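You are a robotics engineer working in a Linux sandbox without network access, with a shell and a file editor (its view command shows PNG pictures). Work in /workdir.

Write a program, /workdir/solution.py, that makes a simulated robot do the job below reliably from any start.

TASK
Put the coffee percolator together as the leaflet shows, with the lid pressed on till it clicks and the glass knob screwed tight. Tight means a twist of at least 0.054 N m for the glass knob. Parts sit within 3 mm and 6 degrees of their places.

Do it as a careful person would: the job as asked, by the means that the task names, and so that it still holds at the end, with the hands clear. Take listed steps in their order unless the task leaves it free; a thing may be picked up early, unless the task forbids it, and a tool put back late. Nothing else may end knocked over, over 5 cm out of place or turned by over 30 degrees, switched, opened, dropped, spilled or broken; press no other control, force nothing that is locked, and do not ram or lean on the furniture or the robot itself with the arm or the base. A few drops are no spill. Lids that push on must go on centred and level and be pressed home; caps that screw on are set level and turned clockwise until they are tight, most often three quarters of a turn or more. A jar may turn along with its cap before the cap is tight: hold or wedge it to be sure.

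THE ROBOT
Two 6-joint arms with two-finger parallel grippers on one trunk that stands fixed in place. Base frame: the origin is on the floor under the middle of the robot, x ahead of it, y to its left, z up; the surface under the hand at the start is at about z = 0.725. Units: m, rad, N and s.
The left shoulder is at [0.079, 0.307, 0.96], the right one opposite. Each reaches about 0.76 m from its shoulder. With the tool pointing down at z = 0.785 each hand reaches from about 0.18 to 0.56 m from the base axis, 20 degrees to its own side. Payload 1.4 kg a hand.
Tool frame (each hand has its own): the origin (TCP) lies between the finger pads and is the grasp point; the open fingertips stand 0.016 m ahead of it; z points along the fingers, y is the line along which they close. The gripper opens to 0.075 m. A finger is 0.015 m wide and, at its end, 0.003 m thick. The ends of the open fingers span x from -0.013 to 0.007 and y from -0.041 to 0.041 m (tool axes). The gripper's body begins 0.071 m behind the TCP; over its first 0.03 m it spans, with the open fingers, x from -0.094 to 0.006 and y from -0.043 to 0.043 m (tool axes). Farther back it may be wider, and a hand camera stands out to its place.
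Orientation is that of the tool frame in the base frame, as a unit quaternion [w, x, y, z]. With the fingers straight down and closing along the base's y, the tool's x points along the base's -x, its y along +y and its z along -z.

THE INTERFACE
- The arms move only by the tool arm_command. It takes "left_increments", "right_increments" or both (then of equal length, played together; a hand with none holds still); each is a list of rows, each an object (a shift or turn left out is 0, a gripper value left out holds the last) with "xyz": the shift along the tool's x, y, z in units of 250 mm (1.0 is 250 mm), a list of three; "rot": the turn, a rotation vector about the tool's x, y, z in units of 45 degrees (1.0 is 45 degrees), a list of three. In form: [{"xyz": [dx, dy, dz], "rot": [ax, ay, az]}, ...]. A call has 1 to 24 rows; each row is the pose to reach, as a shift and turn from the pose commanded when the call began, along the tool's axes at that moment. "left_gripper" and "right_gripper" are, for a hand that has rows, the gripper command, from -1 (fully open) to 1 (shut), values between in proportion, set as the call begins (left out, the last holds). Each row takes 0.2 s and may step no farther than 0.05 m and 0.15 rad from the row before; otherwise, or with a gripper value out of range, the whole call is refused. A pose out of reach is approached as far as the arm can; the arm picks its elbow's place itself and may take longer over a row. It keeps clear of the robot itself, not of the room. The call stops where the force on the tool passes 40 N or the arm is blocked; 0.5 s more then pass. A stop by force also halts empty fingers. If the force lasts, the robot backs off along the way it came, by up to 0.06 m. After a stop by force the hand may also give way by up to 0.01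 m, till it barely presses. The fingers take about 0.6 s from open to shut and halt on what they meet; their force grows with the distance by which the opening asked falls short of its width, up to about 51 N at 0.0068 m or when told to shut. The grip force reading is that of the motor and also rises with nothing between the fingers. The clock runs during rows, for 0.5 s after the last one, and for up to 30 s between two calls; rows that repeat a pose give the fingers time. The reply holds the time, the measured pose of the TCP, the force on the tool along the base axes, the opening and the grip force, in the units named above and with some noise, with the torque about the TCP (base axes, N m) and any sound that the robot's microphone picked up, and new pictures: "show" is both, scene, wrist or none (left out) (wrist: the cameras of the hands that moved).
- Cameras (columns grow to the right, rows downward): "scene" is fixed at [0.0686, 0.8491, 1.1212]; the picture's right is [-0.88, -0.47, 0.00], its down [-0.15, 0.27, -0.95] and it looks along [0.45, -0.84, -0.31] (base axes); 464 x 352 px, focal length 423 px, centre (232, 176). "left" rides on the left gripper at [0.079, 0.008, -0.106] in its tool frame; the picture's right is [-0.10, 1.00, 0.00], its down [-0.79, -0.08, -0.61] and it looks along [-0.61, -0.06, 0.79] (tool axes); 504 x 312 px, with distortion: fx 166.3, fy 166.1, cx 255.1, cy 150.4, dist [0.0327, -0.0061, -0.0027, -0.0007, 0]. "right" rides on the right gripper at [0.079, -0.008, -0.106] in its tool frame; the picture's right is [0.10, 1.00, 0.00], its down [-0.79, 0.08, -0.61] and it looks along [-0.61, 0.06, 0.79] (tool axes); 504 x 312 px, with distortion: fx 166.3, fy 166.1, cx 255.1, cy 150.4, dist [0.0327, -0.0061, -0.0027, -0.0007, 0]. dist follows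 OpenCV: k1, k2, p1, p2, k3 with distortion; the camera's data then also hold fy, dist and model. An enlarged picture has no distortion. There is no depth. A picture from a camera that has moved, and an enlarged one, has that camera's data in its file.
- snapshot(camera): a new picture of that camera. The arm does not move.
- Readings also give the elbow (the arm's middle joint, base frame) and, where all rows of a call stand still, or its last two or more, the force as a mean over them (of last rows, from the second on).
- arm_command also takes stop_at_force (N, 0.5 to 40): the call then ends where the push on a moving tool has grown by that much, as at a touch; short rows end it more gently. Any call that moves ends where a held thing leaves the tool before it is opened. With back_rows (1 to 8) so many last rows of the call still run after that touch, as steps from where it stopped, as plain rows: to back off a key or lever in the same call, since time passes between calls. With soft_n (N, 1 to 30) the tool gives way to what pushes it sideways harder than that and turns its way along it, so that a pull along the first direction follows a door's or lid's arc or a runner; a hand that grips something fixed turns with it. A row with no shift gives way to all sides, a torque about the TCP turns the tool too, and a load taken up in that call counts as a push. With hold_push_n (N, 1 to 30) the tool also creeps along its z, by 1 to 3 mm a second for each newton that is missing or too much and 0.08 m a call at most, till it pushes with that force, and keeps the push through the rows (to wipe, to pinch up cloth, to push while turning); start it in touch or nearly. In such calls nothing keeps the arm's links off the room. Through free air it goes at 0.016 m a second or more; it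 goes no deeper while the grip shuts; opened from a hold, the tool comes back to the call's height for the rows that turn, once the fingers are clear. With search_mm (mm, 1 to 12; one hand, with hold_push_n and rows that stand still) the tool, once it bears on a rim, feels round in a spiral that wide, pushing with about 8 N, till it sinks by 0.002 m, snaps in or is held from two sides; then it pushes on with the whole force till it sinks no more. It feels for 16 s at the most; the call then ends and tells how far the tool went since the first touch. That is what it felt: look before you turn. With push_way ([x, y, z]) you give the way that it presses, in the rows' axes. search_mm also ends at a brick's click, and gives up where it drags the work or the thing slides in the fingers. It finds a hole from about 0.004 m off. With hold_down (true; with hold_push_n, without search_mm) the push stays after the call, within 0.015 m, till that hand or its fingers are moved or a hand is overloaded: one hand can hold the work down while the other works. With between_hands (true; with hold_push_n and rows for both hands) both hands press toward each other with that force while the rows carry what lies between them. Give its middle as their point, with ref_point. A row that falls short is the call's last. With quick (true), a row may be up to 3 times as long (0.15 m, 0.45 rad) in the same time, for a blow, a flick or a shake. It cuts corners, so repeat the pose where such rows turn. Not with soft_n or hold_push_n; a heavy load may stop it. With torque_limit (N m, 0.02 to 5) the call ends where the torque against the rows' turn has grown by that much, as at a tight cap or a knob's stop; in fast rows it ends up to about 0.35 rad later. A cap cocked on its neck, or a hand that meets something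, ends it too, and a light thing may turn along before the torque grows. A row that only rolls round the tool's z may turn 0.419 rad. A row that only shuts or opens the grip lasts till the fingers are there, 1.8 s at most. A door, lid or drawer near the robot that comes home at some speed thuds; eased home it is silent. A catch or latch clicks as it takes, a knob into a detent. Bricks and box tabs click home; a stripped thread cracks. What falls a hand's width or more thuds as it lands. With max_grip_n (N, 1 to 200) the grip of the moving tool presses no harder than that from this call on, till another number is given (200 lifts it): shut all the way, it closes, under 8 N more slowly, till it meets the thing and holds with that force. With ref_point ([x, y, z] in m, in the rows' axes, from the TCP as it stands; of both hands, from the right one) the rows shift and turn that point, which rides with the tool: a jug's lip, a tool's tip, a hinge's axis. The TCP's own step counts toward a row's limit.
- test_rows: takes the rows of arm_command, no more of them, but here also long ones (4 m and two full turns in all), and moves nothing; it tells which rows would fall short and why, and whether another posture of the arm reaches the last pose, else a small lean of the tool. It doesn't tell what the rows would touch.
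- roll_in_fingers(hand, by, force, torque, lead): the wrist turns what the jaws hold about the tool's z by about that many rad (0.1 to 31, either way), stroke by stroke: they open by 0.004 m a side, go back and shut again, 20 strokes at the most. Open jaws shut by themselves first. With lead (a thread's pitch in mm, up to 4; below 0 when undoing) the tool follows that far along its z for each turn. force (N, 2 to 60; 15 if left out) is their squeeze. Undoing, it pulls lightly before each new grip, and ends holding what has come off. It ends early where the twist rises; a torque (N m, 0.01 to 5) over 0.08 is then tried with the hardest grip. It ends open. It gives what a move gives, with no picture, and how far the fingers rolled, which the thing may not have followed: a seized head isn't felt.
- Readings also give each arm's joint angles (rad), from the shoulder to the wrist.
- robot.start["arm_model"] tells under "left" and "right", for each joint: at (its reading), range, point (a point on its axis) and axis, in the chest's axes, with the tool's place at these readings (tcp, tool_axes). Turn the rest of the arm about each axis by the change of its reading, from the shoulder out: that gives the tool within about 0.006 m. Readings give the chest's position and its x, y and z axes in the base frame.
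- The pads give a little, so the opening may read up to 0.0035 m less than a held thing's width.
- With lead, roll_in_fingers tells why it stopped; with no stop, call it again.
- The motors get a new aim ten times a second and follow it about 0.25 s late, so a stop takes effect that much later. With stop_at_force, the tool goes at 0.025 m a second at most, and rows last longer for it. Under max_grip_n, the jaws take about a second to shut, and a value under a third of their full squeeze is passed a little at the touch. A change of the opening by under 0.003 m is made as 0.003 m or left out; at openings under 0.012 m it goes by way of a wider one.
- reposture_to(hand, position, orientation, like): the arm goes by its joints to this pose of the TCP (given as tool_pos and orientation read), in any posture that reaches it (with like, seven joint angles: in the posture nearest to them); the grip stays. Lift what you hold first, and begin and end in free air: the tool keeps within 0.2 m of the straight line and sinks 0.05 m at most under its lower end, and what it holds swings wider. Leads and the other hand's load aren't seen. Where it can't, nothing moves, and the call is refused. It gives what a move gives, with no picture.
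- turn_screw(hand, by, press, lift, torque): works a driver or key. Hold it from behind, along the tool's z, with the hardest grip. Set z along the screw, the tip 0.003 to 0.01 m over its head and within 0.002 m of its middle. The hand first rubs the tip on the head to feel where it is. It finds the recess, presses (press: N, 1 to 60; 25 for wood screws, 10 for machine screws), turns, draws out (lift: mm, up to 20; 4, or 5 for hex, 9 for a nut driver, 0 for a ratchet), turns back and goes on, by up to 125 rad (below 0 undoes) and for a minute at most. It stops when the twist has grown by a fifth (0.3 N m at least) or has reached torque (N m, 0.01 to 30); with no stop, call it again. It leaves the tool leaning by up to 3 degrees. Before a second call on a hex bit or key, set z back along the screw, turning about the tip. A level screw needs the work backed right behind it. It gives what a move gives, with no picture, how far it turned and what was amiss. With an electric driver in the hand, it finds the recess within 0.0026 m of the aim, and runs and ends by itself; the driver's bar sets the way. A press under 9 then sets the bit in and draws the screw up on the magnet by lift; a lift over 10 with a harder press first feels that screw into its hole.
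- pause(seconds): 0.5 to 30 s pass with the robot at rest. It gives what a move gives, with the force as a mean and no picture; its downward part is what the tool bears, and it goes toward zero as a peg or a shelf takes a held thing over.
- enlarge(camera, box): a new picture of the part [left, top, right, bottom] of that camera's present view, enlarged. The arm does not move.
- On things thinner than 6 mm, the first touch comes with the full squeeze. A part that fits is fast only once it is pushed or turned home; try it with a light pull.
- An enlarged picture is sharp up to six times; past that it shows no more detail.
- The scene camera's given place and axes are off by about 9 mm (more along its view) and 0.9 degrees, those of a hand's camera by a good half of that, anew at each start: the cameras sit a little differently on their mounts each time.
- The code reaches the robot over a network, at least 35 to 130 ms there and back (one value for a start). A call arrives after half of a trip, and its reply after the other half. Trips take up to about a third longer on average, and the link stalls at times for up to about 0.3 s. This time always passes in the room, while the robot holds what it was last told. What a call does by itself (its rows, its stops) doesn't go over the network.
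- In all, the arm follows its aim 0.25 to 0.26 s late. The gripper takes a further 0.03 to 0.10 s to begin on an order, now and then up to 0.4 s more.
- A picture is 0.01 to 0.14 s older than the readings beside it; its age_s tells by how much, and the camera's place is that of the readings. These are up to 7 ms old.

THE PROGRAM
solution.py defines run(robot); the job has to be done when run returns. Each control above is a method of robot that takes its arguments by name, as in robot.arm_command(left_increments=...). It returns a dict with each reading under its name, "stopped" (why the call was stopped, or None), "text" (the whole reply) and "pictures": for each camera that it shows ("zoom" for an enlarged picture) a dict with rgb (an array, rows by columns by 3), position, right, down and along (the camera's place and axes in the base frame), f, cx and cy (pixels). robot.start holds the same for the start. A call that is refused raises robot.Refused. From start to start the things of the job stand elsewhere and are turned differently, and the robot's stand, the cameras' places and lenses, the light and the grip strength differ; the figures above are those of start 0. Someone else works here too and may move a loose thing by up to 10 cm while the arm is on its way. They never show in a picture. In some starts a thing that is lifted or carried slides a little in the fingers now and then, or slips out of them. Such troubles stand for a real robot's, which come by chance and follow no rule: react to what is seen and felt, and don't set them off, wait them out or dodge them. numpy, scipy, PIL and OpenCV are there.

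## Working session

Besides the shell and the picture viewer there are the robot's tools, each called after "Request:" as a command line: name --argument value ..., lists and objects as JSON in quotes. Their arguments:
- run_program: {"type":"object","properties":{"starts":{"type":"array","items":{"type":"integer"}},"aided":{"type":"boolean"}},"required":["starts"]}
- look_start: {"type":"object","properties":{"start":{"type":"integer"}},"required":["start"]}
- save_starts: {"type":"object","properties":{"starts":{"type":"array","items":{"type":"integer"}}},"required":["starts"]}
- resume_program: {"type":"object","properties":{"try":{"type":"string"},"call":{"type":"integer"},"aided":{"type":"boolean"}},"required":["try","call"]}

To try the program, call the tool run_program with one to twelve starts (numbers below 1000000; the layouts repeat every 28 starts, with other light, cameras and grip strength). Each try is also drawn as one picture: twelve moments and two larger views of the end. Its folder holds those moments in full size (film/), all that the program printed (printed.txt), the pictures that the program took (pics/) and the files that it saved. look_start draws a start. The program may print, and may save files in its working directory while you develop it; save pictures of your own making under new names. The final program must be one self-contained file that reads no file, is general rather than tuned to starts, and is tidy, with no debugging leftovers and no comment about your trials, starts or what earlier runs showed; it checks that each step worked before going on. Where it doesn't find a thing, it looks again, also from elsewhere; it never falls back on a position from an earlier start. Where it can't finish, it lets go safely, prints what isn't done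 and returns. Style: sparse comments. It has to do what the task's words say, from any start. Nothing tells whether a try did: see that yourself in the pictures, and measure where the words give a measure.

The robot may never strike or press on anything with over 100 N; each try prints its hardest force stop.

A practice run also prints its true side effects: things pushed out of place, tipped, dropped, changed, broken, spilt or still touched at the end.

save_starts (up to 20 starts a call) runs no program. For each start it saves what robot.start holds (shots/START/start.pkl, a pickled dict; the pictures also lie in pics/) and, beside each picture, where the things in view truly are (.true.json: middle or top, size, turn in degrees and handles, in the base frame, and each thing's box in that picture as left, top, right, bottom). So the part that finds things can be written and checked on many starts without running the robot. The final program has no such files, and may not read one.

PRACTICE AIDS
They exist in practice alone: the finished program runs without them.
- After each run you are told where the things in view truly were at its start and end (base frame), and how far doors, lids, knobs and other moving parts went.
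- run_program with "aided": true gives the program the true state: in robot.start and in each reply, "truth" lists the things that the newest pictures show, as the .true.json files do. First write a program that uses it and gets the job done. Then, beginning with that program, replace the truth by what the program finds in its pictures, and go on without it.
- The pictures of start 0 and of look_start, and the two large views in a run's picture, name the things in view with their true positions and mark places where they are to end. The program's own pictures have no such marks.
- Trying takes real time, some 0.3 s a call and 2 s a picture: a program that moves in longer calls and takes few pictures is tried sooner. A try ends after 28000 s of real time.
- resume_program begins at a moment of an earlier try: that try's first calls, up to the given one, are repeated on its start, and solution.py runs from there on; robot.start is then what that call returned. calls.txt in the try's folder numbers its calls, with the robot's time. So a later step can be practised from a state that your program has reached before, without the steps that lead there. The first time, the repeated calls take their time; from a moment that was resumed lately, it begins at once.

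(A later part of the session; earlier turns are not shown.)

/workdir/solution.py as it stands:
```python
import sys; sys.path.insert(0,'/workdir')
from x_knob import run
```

View /tmp/m.png

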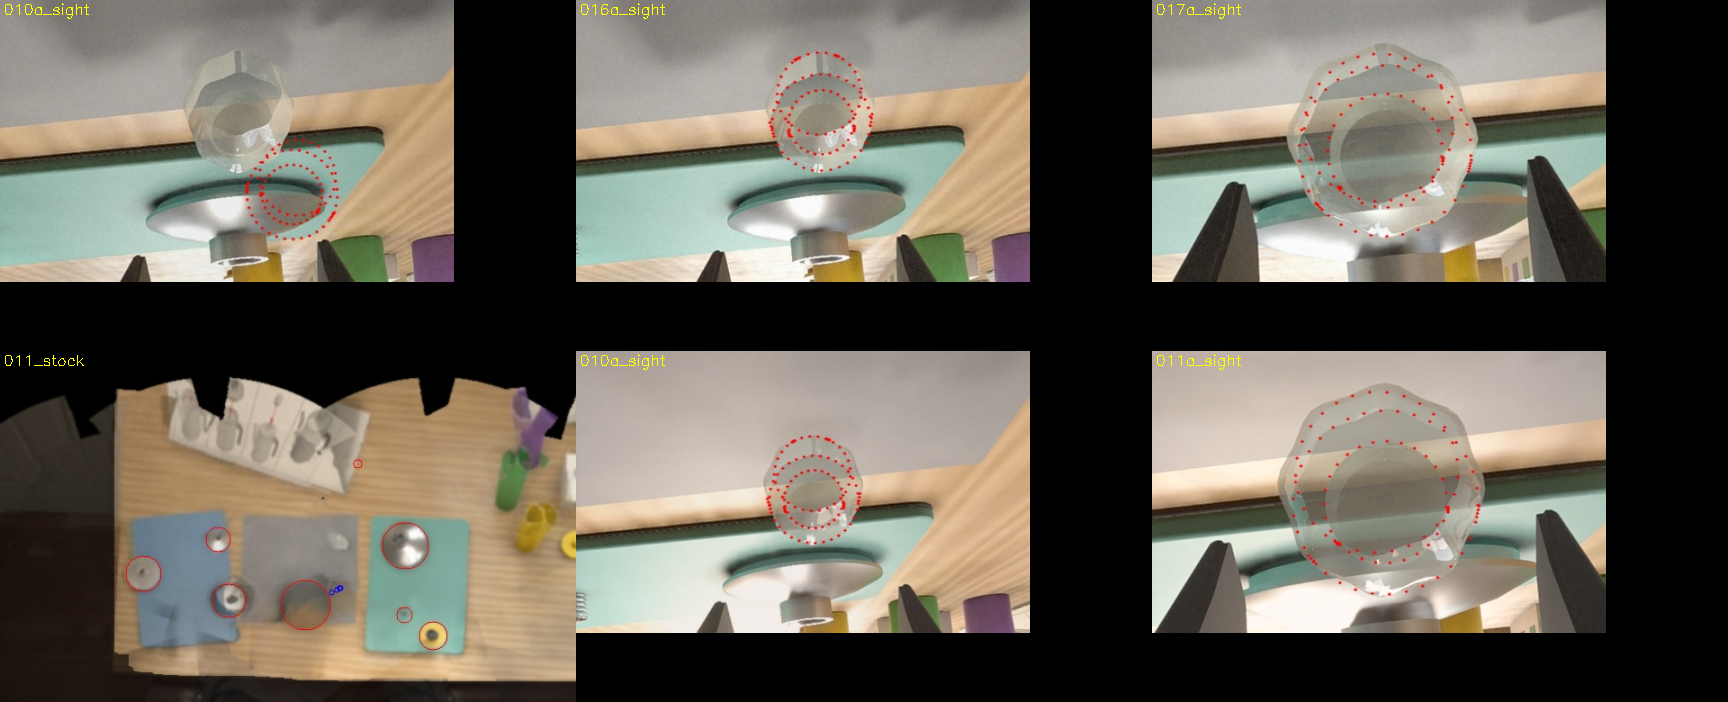

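```bash
cd /workdir && ls && wc -l src/*.py && cat build.sh use.sh final.py
```

```text
__pycache__
build.sh
core.py
det.pkl
fin.pkl
final.py
mont.py
nt.sh
parts.pkl
pics
runs
shots
solution.py
src
start0
tr.py
use.sh
v
x_ba.py
x_ba2.py
x_ba3.py
x_collect.py
x_d1.py
x_d2.py
x_d3.py
x_d4.py
x_d5.py
x_data.py
x_dev.py
x_dim.py
x_e1.py
x_e2.py
x_e3.py
x_fe.py
x_fin.py
x_full.py
x_hys.py
x_k1.py
x_k2.py
x_k3.py
x_knob.py
x_lib.py
x_m1.py
x_n1.py
x_n2.py
x_n3.py
x_n4.py
x_n5.py
x_p1.py
x_p2.py
x_part.py
x_r1.py
x_r2.py
x_r3.py
x_r4.py
x_r5.py
x_r6.py
x_r7.py
x_r8.py
x_r9.py
x_run.py
x_s1.py
x_show.py
x_side.py
x_t1.py
x_t10.py
x_t11.py
x_t12.py
x_t13.py
x_t14.py
x_t2.py
x_t3.py
x_t4.py
x_t5.py
x_t6.py
x_t7.py
x_t8.py
x_t9.py
  165 src/a_base.py
  189 src/b_view.py
  241 src/c1_fit.py
   43 src/c1b_mount.py
   47 src/c2_parts.py
  168 src/d_arm.py
  382 src/e_world.py
  123 src/f_find.py
  269 src/g_hands.py
  277 src/h_job.py
   50 src/i_run.py
 1954 total
cd /workdir; cat src/*.py > core.py
cd /workdir; ./build.sh; printf "import sys; sys.path.insert(0,'/workdir')\nfrom $1 import run\n" > solution.py
import re,glob
s=''.join(open(f).read() for f in sorted(glob.glob('/workdir/src/*.py')))
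s=s.replace('def note(*words):\n    pass\n\n\n','')
s=''.join(l for l in s.splitlines(True) if not re.match(r'\s*note\(',l))
assert 'note(' not in s
open('/workdir/solution.py','w').write(s); compile(s,'s','exec'); print(len(s.splitlines()),'lines')
```

```bash
cd /workdir && cat src/g_hands.py
```

```text
# ---------------------------------------------------------------- handling

def bring(pose, here, there):
    """The tool pose that keeps the same hold on a body after it has gone from here to there."""
    R = swing(here.axis, there.axis)
    return Pose(there.p + R @ (pose.p - here.p), R @ pose.R)


def note(*words):
    pass


class Hands:
    """Finding, taking and putting down the loose parts."""

    def __init__(self, robot):
        self.rig = Rig(robot)
        self.left, self.right = self.arms = tuple(self.rig.arms.values())
        self.world = World()
        self.planner = Planner(self.world, self.rig.arms)
        self.leads, self.rounds = {}, 0

    def photograph(self):
        """A round of pictures of the table, each round from slightly other places."""
        views, swerve = [], 7 * np.sin(2.2 * self.rounds)
        self.rounds += 1
        for reach, bearing, *rest in SURVEY:
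            self.rig.move_both({arm: survey_pose(arm.hand, reach, bearing + swerve, *rest) for arm in self.arms})
            views += [arm.snapshot() for arm in self.arms]
        return views

    def calibrate(self):
        fingers = {arm: [] for arm in self.arms}
        for k, (place, gap) in enumerate(((6, 0.03), (0, 0.06), (2, 0.04), (7, 0.05))):
            self.rig.move_both({arm: survey_pose(arm.hand, *SURVEY[place]) for arm in self.arms})
            for arm in self.arms:
                arm.grip(gap)
                tips = np.array([[0, side * arm.gap() / 2, z] for side in (-1, 1) for z in (0.016, -0.005)])
                fingers[arm].append(arm.zoom(carried(arm.pose(), tips), 0.02))
                arm.grip(OPEN)
            if k and min([calibrate_mount(fingers[arm], arm.calibration) for arm in self.arms]) > 0.5:
                break
        views = []
        for _ in range(3):
            views += self.photograph()
            misfit = calibrate(views, [arm.calibration for arm in self.arms])
            note('calibration', k, misfit)
            if misfit < 2.5 * MM:
                break
        align_arms(views, [arm.calibration for arm in self.arms])
        self.take_stock(views[-2 * len(SURVEY):])

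    def take_stock(self, views):
        self.world.table = Table(views)
        self.leads = find_leads(self.world, views)
        self.world.find_handle(views)
        note('stock', views)

    def look_around(self):
        for arm in self.arms:
            self.park(arm)
            arm.grip(OPEN)
        self.take_stock(self.photograph())

    def travel(self, arm, goal, but=None):
        path = self.world.route(arm, goal, but)
        arm.follow(path + path[-1:])

    def park(self, arm):
        goal = survey_pose(arm.hand, *PARK)
        if norm(arm.pose().p - goal.p) > 0.03:
            self.travel(arm, goal)
        arm.move_on()

    def best_pose(self, arm, held, bodies, gap, back=0.04):
        options = [poses_for(held, body, 5 if body.lying else 15) for body in bodies]
        costs = [self.world.rate(arm, poses, gap, body, back=back) + angle(body.axis, bodies[0].axis) / 5
                 for poses, body in zip(options, bodies)]
        k, j = np.unravel_index(np.argmin(costs), np.shape(costs))
        if not np.isfinite(costs[k][j]):
            raise Trouble(f"there is no free pose for the {held.shape.name}")
        return Pose(options[k].p[j], options[k].R[j])

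    def ground(self, arm, view, seen, spot):
        """Set a fitted part down at this spot of the map, and the hand with it. The smaller the part, the less
        its distance is to be trusted: what it lacks in height is shared between that and the hand's height."""
        surface = self.world.table.rest(seen.shifted((spot - seen.middle) * [1, 1, 0]))
        if seen.shape in (SPRING, KNOB):
            if abs(seen.axis[2]) > 0.985:
                seen = seen.moved(about(seen.middle, rotvec(swing(seen.axis, np.sign(seen.axis[2]) * UP))))
            doubt = (seen.middle - view.p) * 0.3 * MM / seen.shape.radius
            seen = seen.shifted((surface - seen.lowest) * doubt * doubt[2] / (doubt[2] ** 2 + (3 * MM) ** 2))
        body = self.world.bodies[seen.shape] = seen.shifted(spot - seen.middle).set_on(surface)
        arm.correct(Pose(body.p - seen.p, np.eye(3)))
        return body

    def feel_table(self, arm):
        """Touch the table with the fingertips to learn how high the hand truly is."""
        arm.touch_down()
        middles, radii = hand_balls(arm.gap())
        points = carried(arm.pose(), middles)
        error = min(((points[:, 2] - radii - self.world.table.height(points, room)).min() for room in (-5 * MM, 5 * MM)), key=abs)
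        note('felt', error * 1000)
        arm.correct(Pose(-np.clip(error, -9 * MM, 9 * MM) * UP, np.eye(3)))

    def examine(self, lead):
        """Look closely at a place where a part may be. Returns the best fit there."""
        shape, body, sights = lead.shape, lead, []
        self.world.bodies[shape] = lead
        for arm in self.arms:
            arm.move_on()
        looks = ((15, 0.0), (40, 0.8)) if shape in (SPRING, KNOB) or lead.lying else ((38, 0.0),)
        for k, (slant, turned) in enumerate(looks):
            points = {arm: self.world.viewpoint(arm, body.middle, 0.17 + shape.height / 2, slant, shape, turned=turned)
                      for arm in (self.arms if k == 0 else [arm])}
            arm = min(points, key=lambda arm: points[arm][1] - 1.5 * (arm is self.left))
            if not np.isfinite(points[arm][1]):
                return Body(shape, lead.p, lead.axis)
            self.park(arm.other)
            self.travel(arm, points[arm][0])
            arm.grip(OPEN)
            families = resting(body, self.world.table)
            view = arm.zoom(body.hull(), 0.06 if shape is STEM and lead.lying and not k else 0.028)
            fits = [locate(family, [view], Doubt(0.008 if k else 0.017, 7, 4 * MM, 2), self.world.around(shape)) for family in families]
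            sights.append((view, fits))
            scores = np.mean([[fit.score for fit in fits] for _, fits in sights], 0)
            view, body = max(((view, fits[scores.argmax()]) for view, fits in sights), key=lambda sight: sight[1].score)
            note('examine', arm.hand, view, body, lead, np.round([fit.score for fit in fits], 2))
        body.score = scores.max()
        if body.score < SEEN:
            return body
        offset = self.world.table.offset(view, body.middle, [body, *self.world.around(shape)])
        note('offset', offset * 1000, self.world.table.map.pick(self.world.table.on_board, body.middle + offset) * 1000)
        return self.ground(arm, view, body, body.middle + offset)

    def inspect(self, shape, count):
        """Find a part at one of its likeliest places."""
        fits = []
        for lead in self.leads[shape][:count]:
            fits.append(self.examine(lead))
            if fits[-1].score > 0.62:
                break
        body = self.world.bodies[shape] = max(fits, key=lambda fit: fit.score - 0.03 * fits.index(fit))
        if body.score < SEEN:
            raise Trouble(f"the {shape.name} is not where it was seen")
        return body

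    def pick(self, arm, body, grip, lean):
        shape = body.shape
        in_pot = self.world.in_pot(body.middle)
        held, gap = holding(shape, grip, lean), opening(shape, grip)
        pose = self.best_pose(arm, held, [body], gap)
        away = UP if in_pot else retreat(pose)
        self.park(arm.other)
        self.travel(arm, shifted(pose, 0.045 * away))
        arm.grip(gap)
        for back, shift in ((0.045, 0.018), (0.015, 4 * MM)):
            if shape is SPRING and back < 0.04 and not in_pot:
                arm.move(shifted(pose, (body.lowest + 8 * MM - (pose.p + pose.R @ TIP)[2]) * UP), 6 * MM)
                self.feel_table(arm)
            arm.settle(shifted(pose, back * away), 1.5 * MM)
            view = arm.zoom(body.hull(), 1.3 * shift)
            seen = locate([body], [view], Doubt(shift, 7 if 20 < body.tilt < 170 else 3, 2 * MM + shift / 4, 2), self.world.around(shape))
            note('sight', arm.hand, view, seen, body)
            if seen.score < SEEN - 0.05:
                raise Trouble(f"the {shape.name} is not where it was seen")
            seen = seen if in_pot else self.ground(arm, view, seen, body.middle)
            pose, body = bring(pose, body, seen), seen
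        arm.settle(pose, 0.8 * MM, 4 * MM)
        arm.grip(0)
        note('gripped', arm.gap() * 1000, (arm.pose().p - pose.p) * 1000)
        if abs(arm.gap() - shape.grips[grip, 1] + MM) > 3 * MM:
            raise Trouble(f"the grip on the {shape.name} missed")
        arm.held, arm.taken = held.shifted((pose.p - arm.pose().p) @ pose.R * [1, 0, 1]), body
        self.world.bodies.pop(shape, None)
        self.raise_load(arm)

    def raise_load(self, arm):
        """Lift the held part off the table or out of the pot, and measure it."""
        if not self.world.in_pot(arm.load().middle):
            self.lift(arm, arm.pose())
            return self.check_hold(arm)
        for _ in range(2):
            rise = (self.world.pot.p - arm.load().p)[2] + STAGE[arm.held.shape]
            arm.move(shifted(arm.pose(), max(rise, 0) * UP), 8 * MM)
            self.check_hold(arm)

    def check_hold(self, arm, views=None):
        """Measure how the part lies in the fingers; it may have slid down or swung."""
        shape, hull = arm.held.shape, arm.load().hull()
        if arm.gap() < 4 * MM:
            raise Trouble(f"the {shape.name} slipped out of the fingers")
        views = views or [arm.zoom(np.vstack([hull, hull - 0.01 * UP]), 8 * MM)]
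        tool, others = views[0].tool, self.world.around(shape)
        guess = between_pads(arm.held).moved(tool)
        tip, hinge = tool.p + tool.R @ TIP, tool.R[:, 1]
        body = follow_up(guess, views, Doubt(0.8 * MM, 0.5, 0.5 * MM, 1, hinge), Doubt(4 * MM, 6, MM, 2, hinge), others)
        if body.score < 0.62:
            down = hinge * hinge[2] - UP
            slid = [guess.shifted(d * down) for d in np.arange(0, np.clip(guess.hull()[:, 2].max() - tip[2], MM, 0.03), 6 * MM)]
            swung = [guess.moved(about(tip, hinge * np.radians(a))) for a in range(-40, 41, 10) if a]
            other = locate(slid + swung, views, Doubt(5 * MM, 6, MM, 2, hinge), others)
            body = other if other.score > body.score + 0.08 else body
        note('held', arm.hand, views, body, guess)
        if body.score < 0.3:
            raise Trouble(f"the {shape.name} is not in the fingers as it was")
        arm.held = body.moved(invert(tool))

    def release(self, arm):
        body, pose = arm.load(), arm.pose()
        arm.held = None
        self.world.bodies[body.shape] = body
        self.withdraw(arm, pose)

    def withdraw(self, arm, pose):
        """Open the fingers a little and lift the hand clear."""
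        arm.grip(min(arm.gap() + 0.009, OPEN))
        self.lift(arm, pose)

    def lift(self, arm, pose):
        if self.world.in_pot(pose.p):
            arm.move(shifted(pose, max(self.world.pot.p[2] + 0.2 - pose.p[2], 0.03) * UP), 8 * MM)
        elif pose.p[2] < TABLE + 0.17:
            arm.move(shifted(pose, 0.04 * retreat(pose)), 8 * MM)

    def put_down(self, arm, place):
        shape = place.shape
        self.planner.shunned.append(place.middle)
        arm.move_on()
        leaning = [Body(shape, place.p, place.axis + np.tan(np.radians(tilt)) * place.R @ level(way)).set_on(place.lowest)
                   for tilt in range(5, SLACK.get(shape, 0) + 6, 5) for way in np.arange(12) * np.pi / 6]
        pose = self.best_pose(arm, arm.held, [place] + leaning, arm.gap() + 0.009)
        goal = arm.held.moved(pose)
        self.park(arm.other)
        self.travel(arm, shifted(pose, 0.04 * retreat(pose)))
        self.check_hold(arm)
        pose = bring(pose, arm.held.moved(pose), goal)
        arm.settle(shifted(pose, 13 * MM * UP), 2 * MM, 8 * MM)
        arm.touch_down()
        note('put down', (arm.pose().p - pose.p) * 1000)
        self.release(arm)
        self.world.bodies[shape] = place
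        self.planner.shunned.pop()

    def fetch(self, shape, count):
        """Get a part into the left hand, held the way it goes in."""
        body = self.inspect(shape, count)
        for _ in range(6):
            body, arm, grip, lean, place = self.planner.plan(body)
            note('plan', arm.hand, grip, lean, place and (place.p.round(3), place.axis.round(2)))
            self.pick(arm, body, grip, lean)
            if not place:
                return
            self.put_down(arm, place)
            self.leads[shape] = [place]
            body = self.inspect(shape, 1)
        raise Trouble(f"the {shape.name} could not be brought upright")

    def empty_hands(self):
        """Set down what is still held, and lift the hands clear."""
        for arm in self.arms:
            if arm.held and arm.gap() > 4 * MM:
                self.raise_load(arm)
                self.put_down(arm, self.planner.way_out(arm))
            else:
                arm.held = None
                self.withdraw(arm, arm.pose())
```

```bash
cd /workdir && cat src/e_world.py
```

```text
# ---------------------------------------------------------------- the table top

def signed_distance(mask):
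    mask = mask.astype(np.uint8)
    return cv2.distanceTransform(mask, cv2.DIST_L2, 5) - cv2.distanceTransform(1 - mask, cv2.DIST_L2, 5)


def blobs(mask, least):
    count, labels, stats, _ = cv2.connectedComponentsWithStats(mask.astype(np.uint8))
    return [labels == k for k in np.argsort(-stats[1:, 4]) + 1 if stats[k, 4] >= least]


def opened(mask, size):
    return cv2.morphologyEx(mask.astype(np.uint8), cv2.MORPH_OPEN, cv2.getStructuringElement(cv2.MORPH_ELLIPSE, (size, size))) > 0


def board_coloured(tones):
    return np.minimum(tones[..., 1], tones[..., 2]) - tones[..., 0] > 0.12


class Table:
    """What lies on the table, seen from above."""

    def __init__(self, views):
        self.map = Map((0.16, -0.56), (0.94, 0.72), 2 * MM)
        self.tones, self.seen = self.map.mosaic(views)
        self.tones = cv2.GaussianBlur(self.tones, (0, 0), 1)
        red, green, blue = np.moveaxis(self.tones, 2, 0)
        bright = green > np.median(green[self.seen]) - 0.7
        boards = np.zeros(red.shape, np.uint8)
        for blob in blobs(opened(board_coloured(self.tones) & bright, 7), 4000):
            corners = cv2.boxPoints(cv2.minAreaRect(cv2.findNonZero(blob.astype(np.uint8))))
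            cv2.fillConvexPoly(boards, np.round(corners).astype(np.int32), 1)
        self.on_board = signed_distance(opened(boards, 13)) * self.map.step
        beakers = opened((green - blue > 0.75) | ((green - blue > 0.2) & (green - red > 0.12)), 9)
        self.beakers = beakers & (self.on_board < -0.02) & (self.map.xy[..., 1] < -0.25)
        self.off_beakers = -signed_distance(self.beakers) * self.map.step
        cv2.fillConvexPoly(boards, cv2.convexHull(cv2.findNonZero(boards)), 1)
        self.among_boards = signed_distance(boards) * self.map.step
        looks = np.dstack([red - green, green - blue, 0.3 * green])
        wood = norm(looks - np.median(looks[self.seen & (np.abs(self.among_boards + 0.03) < 0.02)], 0)) < 0.13
        top = blobs(opened(wood & self.seen, 5) | (self.among_boards > -6 * MM), 0)[0]
        self.top = np.logical_or.accumulate(np.logical_or.accumulate(top)[:, ::-1], 1)[:, ::-1] & self.seen

    def height(self, points, room=0.0):
        return np.where(self.map.pick(self.on_board, points) > -room, BOARD, TABLE)

    def offset(self, view, point, bodies):
        """The shift that brings the boards, as a close view shows them near this point, onto the map."""
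        patch = Map(point[:2] - 0.05, point[:2] + 0.05, 2 * MM)
        mask, uv = view.unblocked(), view.project(patch.points(BOARD))
        for body in bodies:
            cv2.fillConvexPoly(mask, cv2.convexHull(view.project(body.hull()).astype(np.int32)), 0)
        seen = sample(mask, uv, cv2.INTER_NEAREST) > 0
        shifts = lattice([0.026, 0.026, 0], MM * 2)
        wrong = (self.map.pick(self.on_board, patch.points(BOARD)[seen] + shifts[:, None]) > 0) != board_coloured(sample(view.tones(2), uv))[seen]
        return shifts[np.argmin(wrong.sum(1) + (norm(shifts) / (3 * MM)) ** 2)]

    def rest(self, body):
        """The height of what this body rests on."""
        inside = self.map.pick(self.on_board, body.middle)
        if body.shape is STEM and body.lying:
            return float(self.height(body.p))
        if abs(inside) > body.shape.radius + 4 * MM or (abs(inside) > 4 * MM and not 6 < body.tilt < 45):
            return BOARD if inside > 0 else TABLE
        return TABLE if 6 < body.tilt < 45 or body.lowest < (TABLE + BOARD) / 2 else BOARD

    def clearance(self, points, radii):
        """How far these balls are from the table and what stands fixed near it, and how far from the boards."""
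        over_beakers = np.maximum(self.map.pick(self.off_beakers, points), points[..., 2] - TABLE - 0.095)
        over_boards = np.maximum(points[..., 2] - BOARD, -self.map.pick(self.on_board, points) - MM)
        return np.min([points[..., 2] - TABLE, over_beakers, off_robot(points)], 0) - radii, over_boards - radii


def off_robot(points):
    """How far these points are from the arms' bases and from the shelf that bears them."""
    x, y, z = np.moveaxis(points, -1, 0)
    return np.minimum(np.maximum(x - 0.175, z - 0.86), np.hypot(x - SHOULDER["left"][0], np.abs(y) - SHOULDER["left"][1]) - 0.05)


def hand_balls(gap):
    """Balls that cover the hand: their middles in the tool frame, and their radii."""
    balls = [(0.097, 0, -0.128, 0.022), (-0.044, 0, -0.18, 0.045), (-0.044, 0, -0.25, 0.045), (0.04, 0, -0.125, 0.025)]
    balls += [(x, y, z, 0.028) for x in (-0.068, -0.02) for y in (-0.022, 0.022) for z in (-0.09, -0.13)]
    for z in MM * np.array([16, 12, 7, 0, -8, -17, -28, -40, -52]):
        far, near, thick = (np.interp(-z, -FINGER[:, 0], FINGER[:, k]) for k in (1, 2, 3))
        r = thick / 2
        for x in np.linspace(far + r, near - r, int((near - far) / (thick + 3 * MM)) + 2):
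            balls += [(x, side * (gap / 2 + r), min(z, TIP[2] - r), r) for side in (-1, 1)]
    balls = np.array(balls)
    return balls[:, :3], balls[:, 3]


def gap_to(body, points, radii):
    return (body.distance(points) - radii).min(-1)


class World:
    """Where things are, and which poses of a hand are free."""

    def __init__(self):
        self.table = None
        self.bodies = {}
        self.fitted = []
        self.bare = np.float32(1)  # the least clutter yet seen at each place
        self.fittings = np.zeros((0, 4))  # balls on the pot's handle and spout, about its foot

    @property
    def pot(self):
        return self.bodies[POT]

    def move_pot(self, by):
        for shape in {POT, *self.fitted} & set(self.bodies):
            self.bodies[shape] = self.bodies[shape].shifted(by)

    def in_pot(self, point):
        return norm((point - self.pot.p)[:2]) < POT.radius

    def find_handle(self, views):
        """The handle is the dark bar that stands off the pot; the spout is opposite."""
        ways = np.radians(np.arange(0, 360, 4))
        points = self.pot.p + level(ways)[:, None] * HANDLE[:, :1] + UP * HANDLE[:, 1:]
        total = count = 0
        for view in views:
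            uv = view.project(points)
            rays = points[:, :, None] + unit(view.p - points)[:, :, None] * np.arange(0, 0.15, 0.01)[:, None]
            seen = (sample(view.unblocked(), uv, cv2.INTER_NEAREST) > 0) & (Body(COVERED, self.pot.p).distance(rays) > 0).all(2)
            total = total + seen * (sample(view.tones(1), uv).max(2) - np.median(view.tones(1)))
            count = count + seen
        way = ways[np.argmin(total.sum(1) / (count.sum(1) + 3))]
        self.fittings = np.array([[*(r * level(way) + z * UP), 0.013] for r, z in (*HANDLE, *SPOUT)])
        return way

    def seat(self, shape, over=0.0):
        return Body(shape, self.pot.at(SEAT[shape] + over))

    def around(self, shape):
        return [body for other, body in self.bodies.items() if other is not shape]

    def clearance(self, arm, points, radii, but=None, both=True):
        """For each set of balls, how far it stays from all things above the table."""
        free = np.full(points.shape[:-2], 0.1)
        for body in self.around(but):
            near = norm(points - body.middle).min(-1) < body.shape.radius + body.shape.height / 2 + 0.08
            if near.any():
                free[near] = np.minimum(free[near], gap_to(body, points[near], radii))
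        balls = self.fittings + np.r_[self.pot.p, 0] if POT in self.bodies else []
        if both:
            coarse = np.array([[-0.01, 0, -0.025], [-0.03, 0, -0.1], [0.08, 0, -0.125], [-0.044, 0, -0.22]])
            balls = [*balls, *np.c_[carried(arm.other.pose(), coarse), [0.05, 0.075, 0.04, 0.06]]]
        for *middle, radius in balls:
            free = np.minimum(free, (norm(points - middle) - radii).min(-1) - radius)
        return free

    def rate(self, arm, poses, gap, body=None, least=5 * MM, back=0.04):
        """The cost of each pose, infinite where the hand can't be or can't get there; body is the part between its fingers."""
        away = shifted(poses, back * retreat(poses))
        q = arm.calibration.joints(poses)
        margin = np.minimum(joint_margin(q), joint_margin(arm.calibration.joints(away)))
        cost = 0.25 * q[:, 5] ** 2 + 1.5 * (q[:, 4] - np.pi / 2) ** 2 + 3 * np.maximum(0.3 - margin, 0)
        cost += 100 * np.maximum(1 - q[:, 2], 0) ** 2
        if body:
            cost += 40 * poses.R[:, 2, 1] ** 2 * body.lying + 8 * np.maximum(poses.R[:, 2, 2] + 0.85, 0)
        cost[(margin < 0.03) | (poses.R[:, 2, 2] > -0.2)] = np.inf
        middles, radii = hand_balls(gap)
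        for stage in ("table", "part", "things"):
            open_ = np.isfinite(cost)
            points = carried(Pose(poses.p[open_], poses.R[open_]), middles)
            if not open_.any():
                break
            if stage == "table":
                free, off_boards = (np.array(self.table.clearance(points, radii)) - 0.3 * np.maximum(radii - 3 * MM, 0)).min(-1)
                cost[open_] += np.where((free < MM) | (off_boards < -4 * MM), np.inf, 1500 * np.maximum(1.5 * MM - off_boards, 0))
            elif stage == "part" and body and not arm.held:
                cost[open_] += np.where(gap_to(body, points, radii) < 0.7 * MM, np.inf, 0)
            elif stage == "things":
                free = self.clearance(arm, points, radii, body and body.shape, both=False)
                cost[open_] += np.where(free < least, np.inf, 100 * np.maximum(4 * least - free, 0))
                if back and not self.in_pot(body.middle):
                    cost[open_] += 400 * np.maximum(least - self.clearance(arm, points + 0.05 * UP, radii, body.shape, both=False), 0)
        return cost

    def route(self, arm, goal, but=None):
        """Joint angles that lead clear of everything to this pose."""
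        middles, radii = hand_balls(arm.gap())
        if arm.held:
            extra = np.vstack([arm.held.hull()[::2], np.linspace(arm.held.p, arm.held.top, 12)])
            middles, radii = np.vstack([middles, extra]), np.r_[radii, np.full(len(extra), 3 * MM)]

        def free(path):
            poses = [compose(arm.calibration.local, forward(arm.hand, q + arm.calibration.error(q))) for q in path]
            points = carried(Pose(np.array([p.p for p in poses]), np.array([p.R for p in poses])), middles)
            return np.minimum(self.clearance(arm, points, radii, but), np.min(self.table.clearance(points, radii), (0, -1)))

        def raised(pose, berth):
            steps, aside = [[arm.calibration.joints(pose)]], berth * unit((pose.p - self.pot.p) * [1, 1, 0])
            for rise in (0.03, 0.07, 0.12, 0.17, 0.23):
                inward = np.arange(0, 0.25, 0.01)[:, None] * -level(heading(arm.hand, pose.p))
                q = arm.calibration.joints(Pose(pose.p + rise * UP + aside + inward, np.tile(pose.R, (len(inward), 1, 1))))
                if (joint_margin(q) > 0.04).any():
                    steps.append(steps[-1] + [q[np.argmax(joint_margin(q) > 0.04)]])
            return steps

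        ends = free([arm.calibration.joints(pose) for pose in (arm.pose(), goal)])
        best, best_slack = None, -np.inf
        ways = [sorted((up + down[::-1] for up in raised(arm.pose(), a) for down in raised(goal, b)), key=len)
                for a, b in ((0, 0), (0, 0.03), (0.03, 0), (0.04, 0.04))]
        for stops in sum(ways, []):
            path = [q for a, b in zip(stops, stops[1:]) for q in arm.joint_path(a, b)]
            fine = np.vstack([np.linspace(a, b, 3, endpoint=False) for a, b in zip(stops[:1] + path, path)])
            moved = [np.abs(fine - end).max(1) for end in (stops[0], stops[-1])]
            need = np.minimum(0.02, np.minimum(*(end - 2 * MM + 0.03 * d for end, d in zip(ends, moved))))
            slack = (free(fine) - need).min()
            if slack > best_slack:
                best, best_slack = path, slack
            if slack >= 0:
                break
        if best_slack < -8 * MM:
            raise Trouble("no clear way for the hand")
        return best

    def viewpoint(self, arm, point, distance, slant, but=None, ahead=(10, 16, 22), turned=0.0):
        """A pose whose camera sees this point from about this distance and angle to the vertical, and its cost."""
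        ways, pitches, aheads = combinations(np.radians(np.arange(-100, 101, 20)), np.arange(-10, 61, 5), ahead)
        R = tool_axes(heading(arm.hand, point) + ways, pitches)
        rays = (R @ np.stack([-np.sin(np.radians(aheads)), 0 * aheads, np.cos(np.radians(aheads))], -1)[..., None])[..., 0]
        poses = Pose(point - distance * rays - R @ arm.calibration.mount().p, R)
        cost = self.rate(arm, poses, OPEN, least=0.02, back=0) + ((pitches + aheads - slant) / 12) ** 2 + 0.5 * (ways - turned) ** 2
        sight = point - rays[:, None] * np.linspace(0.03, distance, 30)[:, None]
        cost += 20 * (self.clearance(arm, sight, 0.0, but, both=False) < 0.012) * (but is not POT)
        k = np.argmin(cost)
        return Pose(poses.p[k], poses.R[k]), cost[k]


def retreat(pose):
    return unit(UP - 0.6 * pose.R[..., 2])


# ---------------------------------------------------------------- choosing grips and regrips

LEANS = np.arange(-180, 180, 5)


def axes_about(axis, y):
    x = unit(np.cross(y, axis))
    return np.stack([x, np.cross(axis, x), axis], -1)


def holding(shape, grip, lean):
    """The part in the tool frame when it is taken at this grip, the tool leaning so from the part's axis."""
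    height, _, depth = shape.grips[grip]
    height, axis = (shape.height / 2, np.eye(3)[1]) if height < 0 else (height, tool_axes(0.0, lean)[2])
    return Body(shape, TIP + [1.3 * MM - 0.25 * depth, 0, -depth] - height * axis, axis)


def endwise(held):
    return abs(held.axis[1]) > 0.7


def between_pads(held):
    """The held part set square between the pads."""
    axis = unit(held.axis * ([0, 1, 0] if endwise(held) else [1, 0, 1]))
    return Body(held.shape, held.middle * [1, 0, 1] - axis * held.shape.height / 2, axis)


def poses_for(held, body, step=15):
    """The tool poses, all round the body's axis, that bring what is held to it."""
    side = np.cross(UP, body.axis) if norm(body.axis[:2]) > 1e-6 else np.array([0, 1.0, 0])
    spins = turn(np.outer(np.radians(np.arange(0, 360, step)), UP))
    R = axes_about(body.axis, side) @ spins @ axes_about(held.axis, np.eye(3)[0 if endwise(held) else 1]).T
    return Pose(body.p - R @ held.p, R)


def opening(shape, grip):
    return shape.grips[grip, 1] + 0.014


class Planner:
    """Finds the cheapest chain of grips and put-downs that ends with the left hand ready to fit a part."""

    def __init__(self, world, arms):
        self.world, self.arms = world, arms
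        self.shunned = []  # where a put-down went wrong

    def costs(self, arm, body, back=0.04):
        """For each grip and lean, the cost of the best way to hold this body."""
        shape, costs = body.shape, []
        for grip in range(len(shape.grips)):
            options = [poses_for(holding(shape, grip, lean), body) for lean in LEANS]
            poses = Pose(*(np.concatenate(column) for column in zip(*options)))
            cost = self.world.rate(arm, poses, opening(shape, grip), body, back=back)
            costs.append(cost.reshape(len(LEANS), -1).min(1) + 0.5 * grip + REGRIP * (shape.grips[grip, 0] < 0))
        return np.array(costs)

    def fitting_costs(self, shape):
        arm = self.arms["left"]
        costs = self.costs(arm, self.world.seat(shape, STAGE[shape] - SEAT[shape]), back=0.0)
        costs[1 if shape is STEM else 2:] = np.inf
        return costs + np.where(np.abs(LEANS - 22) < 20, ((LEANS - 20) / 5) ** 2, np.inf)

    def spots(self, shape, lying):
        """Free flat places for a put-down, the handiest first."""
        table = self.world.table
        points = table.map.points(TABLE)[::8, ::8].reshape(-1, 3)
        points[:, 2] = table.height(points)
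        size = shape.radius + 0.012
        flat = np.minimum(table.map.pick(table.among_boards, points), np.abs(table.map.pick(table.on_board, points))) > size
        points = points[flat]
        free = self.world.clearance(self.arms["left"], points[:, None] + [[0, 0, 0.005], [0, 0, 0.1]], 0.0, shape, both=False)
        reach = [norm((points - SHOULDER[hand])[:, :2]) for hand in HANDS]
        cost = 30 * np.maximum(shape.radius + 0.07 - free, 0) + 8 * np.maximum(reach[0] - 0.42, 0) + 10 * np.maximum(0.3 - reach[0], 0)
        cost += 8 * np.maximum(reach[1] - 0.48, 0) * (shape is not STEM) + 15 * np.maximum(0.35 - points[:, 0], 0)
        cost += 1e3 * (free < shape.radius + 0.02) + sum(2 * (norm(points - spot) < 0.05) for spot in self.shunned)
        return [points[k] for k in peaks(-cost, points, 0.06, 3 if lying else 5) if cost[k] < 1e3]

    def rests(self, shape, lying):
        if not lying:
            return [Body(shape, spot) for spot in self.spots(shape, lying)]
        bodies = []
        for spot in self.spots(shape, lying):
            for way in np.radians(np.arange(0, 360, 30)):
                body = laid(shape, spot, way, 98 if shape is STEM else 90)
                body = body.set_on(self.world.table.height(body.p))
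                line = np.linspace(body.p, body.top, 12)
                if (self.world.table.map.pick(self.world.table.among_boards, line).min() > 0.01
                        and self.world.clearance(self.arms["left"], line[None], shape.radius, shape, both=False)[0] > 0.02):
                    bodies.append(body)
        return bodies

    def plan(self, body):
        """The arm, grip and lean to take this body with, and where to put it down (None: fit it now)."""
        shape = body.shape
        ends = [body, flipped(body)] if shape is SPRING and body.lying else [body]
        goal = {"left": self.fitting_costs(shape), "right": np.inf}
        places, tables = list(ends), [{hand: self.costs(arm, end) for hand, arm in self.arms.items()} for end in ends]
        for lying in (None, False, True):
            if lying is not None:
                rests = self.rests(shape, lying)
                places += rests
                tables += [{hand: self.costs(arm, rest) for hand, arm in self.arms.items()} for rest in rests]
            slack = SLACK.get(shape, 0) // 5
            loose = [{hand: np.min([np.roll(c, k, 1) + abs(k) for k in range(-slack, slack + 1)], 0) for hand, c in t.items()} for t in tables]
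            rest_cost = np.array([np.min(t["left"] + goal["left"]) for t in tables])
            for _ in range(3):
                onward = {hand: np.min([np.full_like(goal["left"], np.inf)] + [t[hand] + c + REGRIP for t, c in zip(loose, rest_cost)][len(ends):], 0)
                          for hand in HANDS}
                rest_cost = np.minimum(rest_cost, [min(np.min(t[hand] + onward[hand]) for hand in HANDS) for t in tables])
            if rest_cost[:len(ends)].min() < (REGRIP if lying is None else 4 * REGRIP if not lying else np.inf):
                break
        else:
            raise Trouble(f"no grip on the {shape.name}")
        first = int(np.argmin(rest_cost[:len(ends)]))
        options = [(tables[first]["left"] + goal["left"], "left", None)]
        options += [(tables[first][hand] + loose[k][hand] + rest_cost[k] + REGRIP, hand, places[k])
                    for k in range(len(ends), len(places)) for hand in HANDS]
        cost, hand, place = min(options, key=lambda option: option[0].min())
        grip, lean = np.unravel_index(cost.argmin(), cost.shape)
        return ends[first], self.arms[hand], grip, LEANS[lean], place

    def way_out(self, arm):
        """A place where this hand can put down what it holds: upright if that can be, at worst where it was taken."""
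        shape = arm.held.shape
        for lying in (False, True):
            for place in self.rests(shape, lying):
                if np.isfinite(self.world.rate(arm, poses_for(arm.held, place), arm.gap() + 0.009, place)).any():
                    return place
        return arm.taken


REGRIP = 6.0


def flipped(body):
    return Body(body.shape, body.top, -body.axis, body.score)


def laid(shape, middle, way, tilt):
    """A part at rest over this spot, its top tilted this way."""
    axis = np.sin(np.radians(tilt)) * level(way) + np.cos(np.radians(tilt)) * UP
    return Body(shape, middle - axis * shape.height / 2, axis).set_on(middle[2])
```

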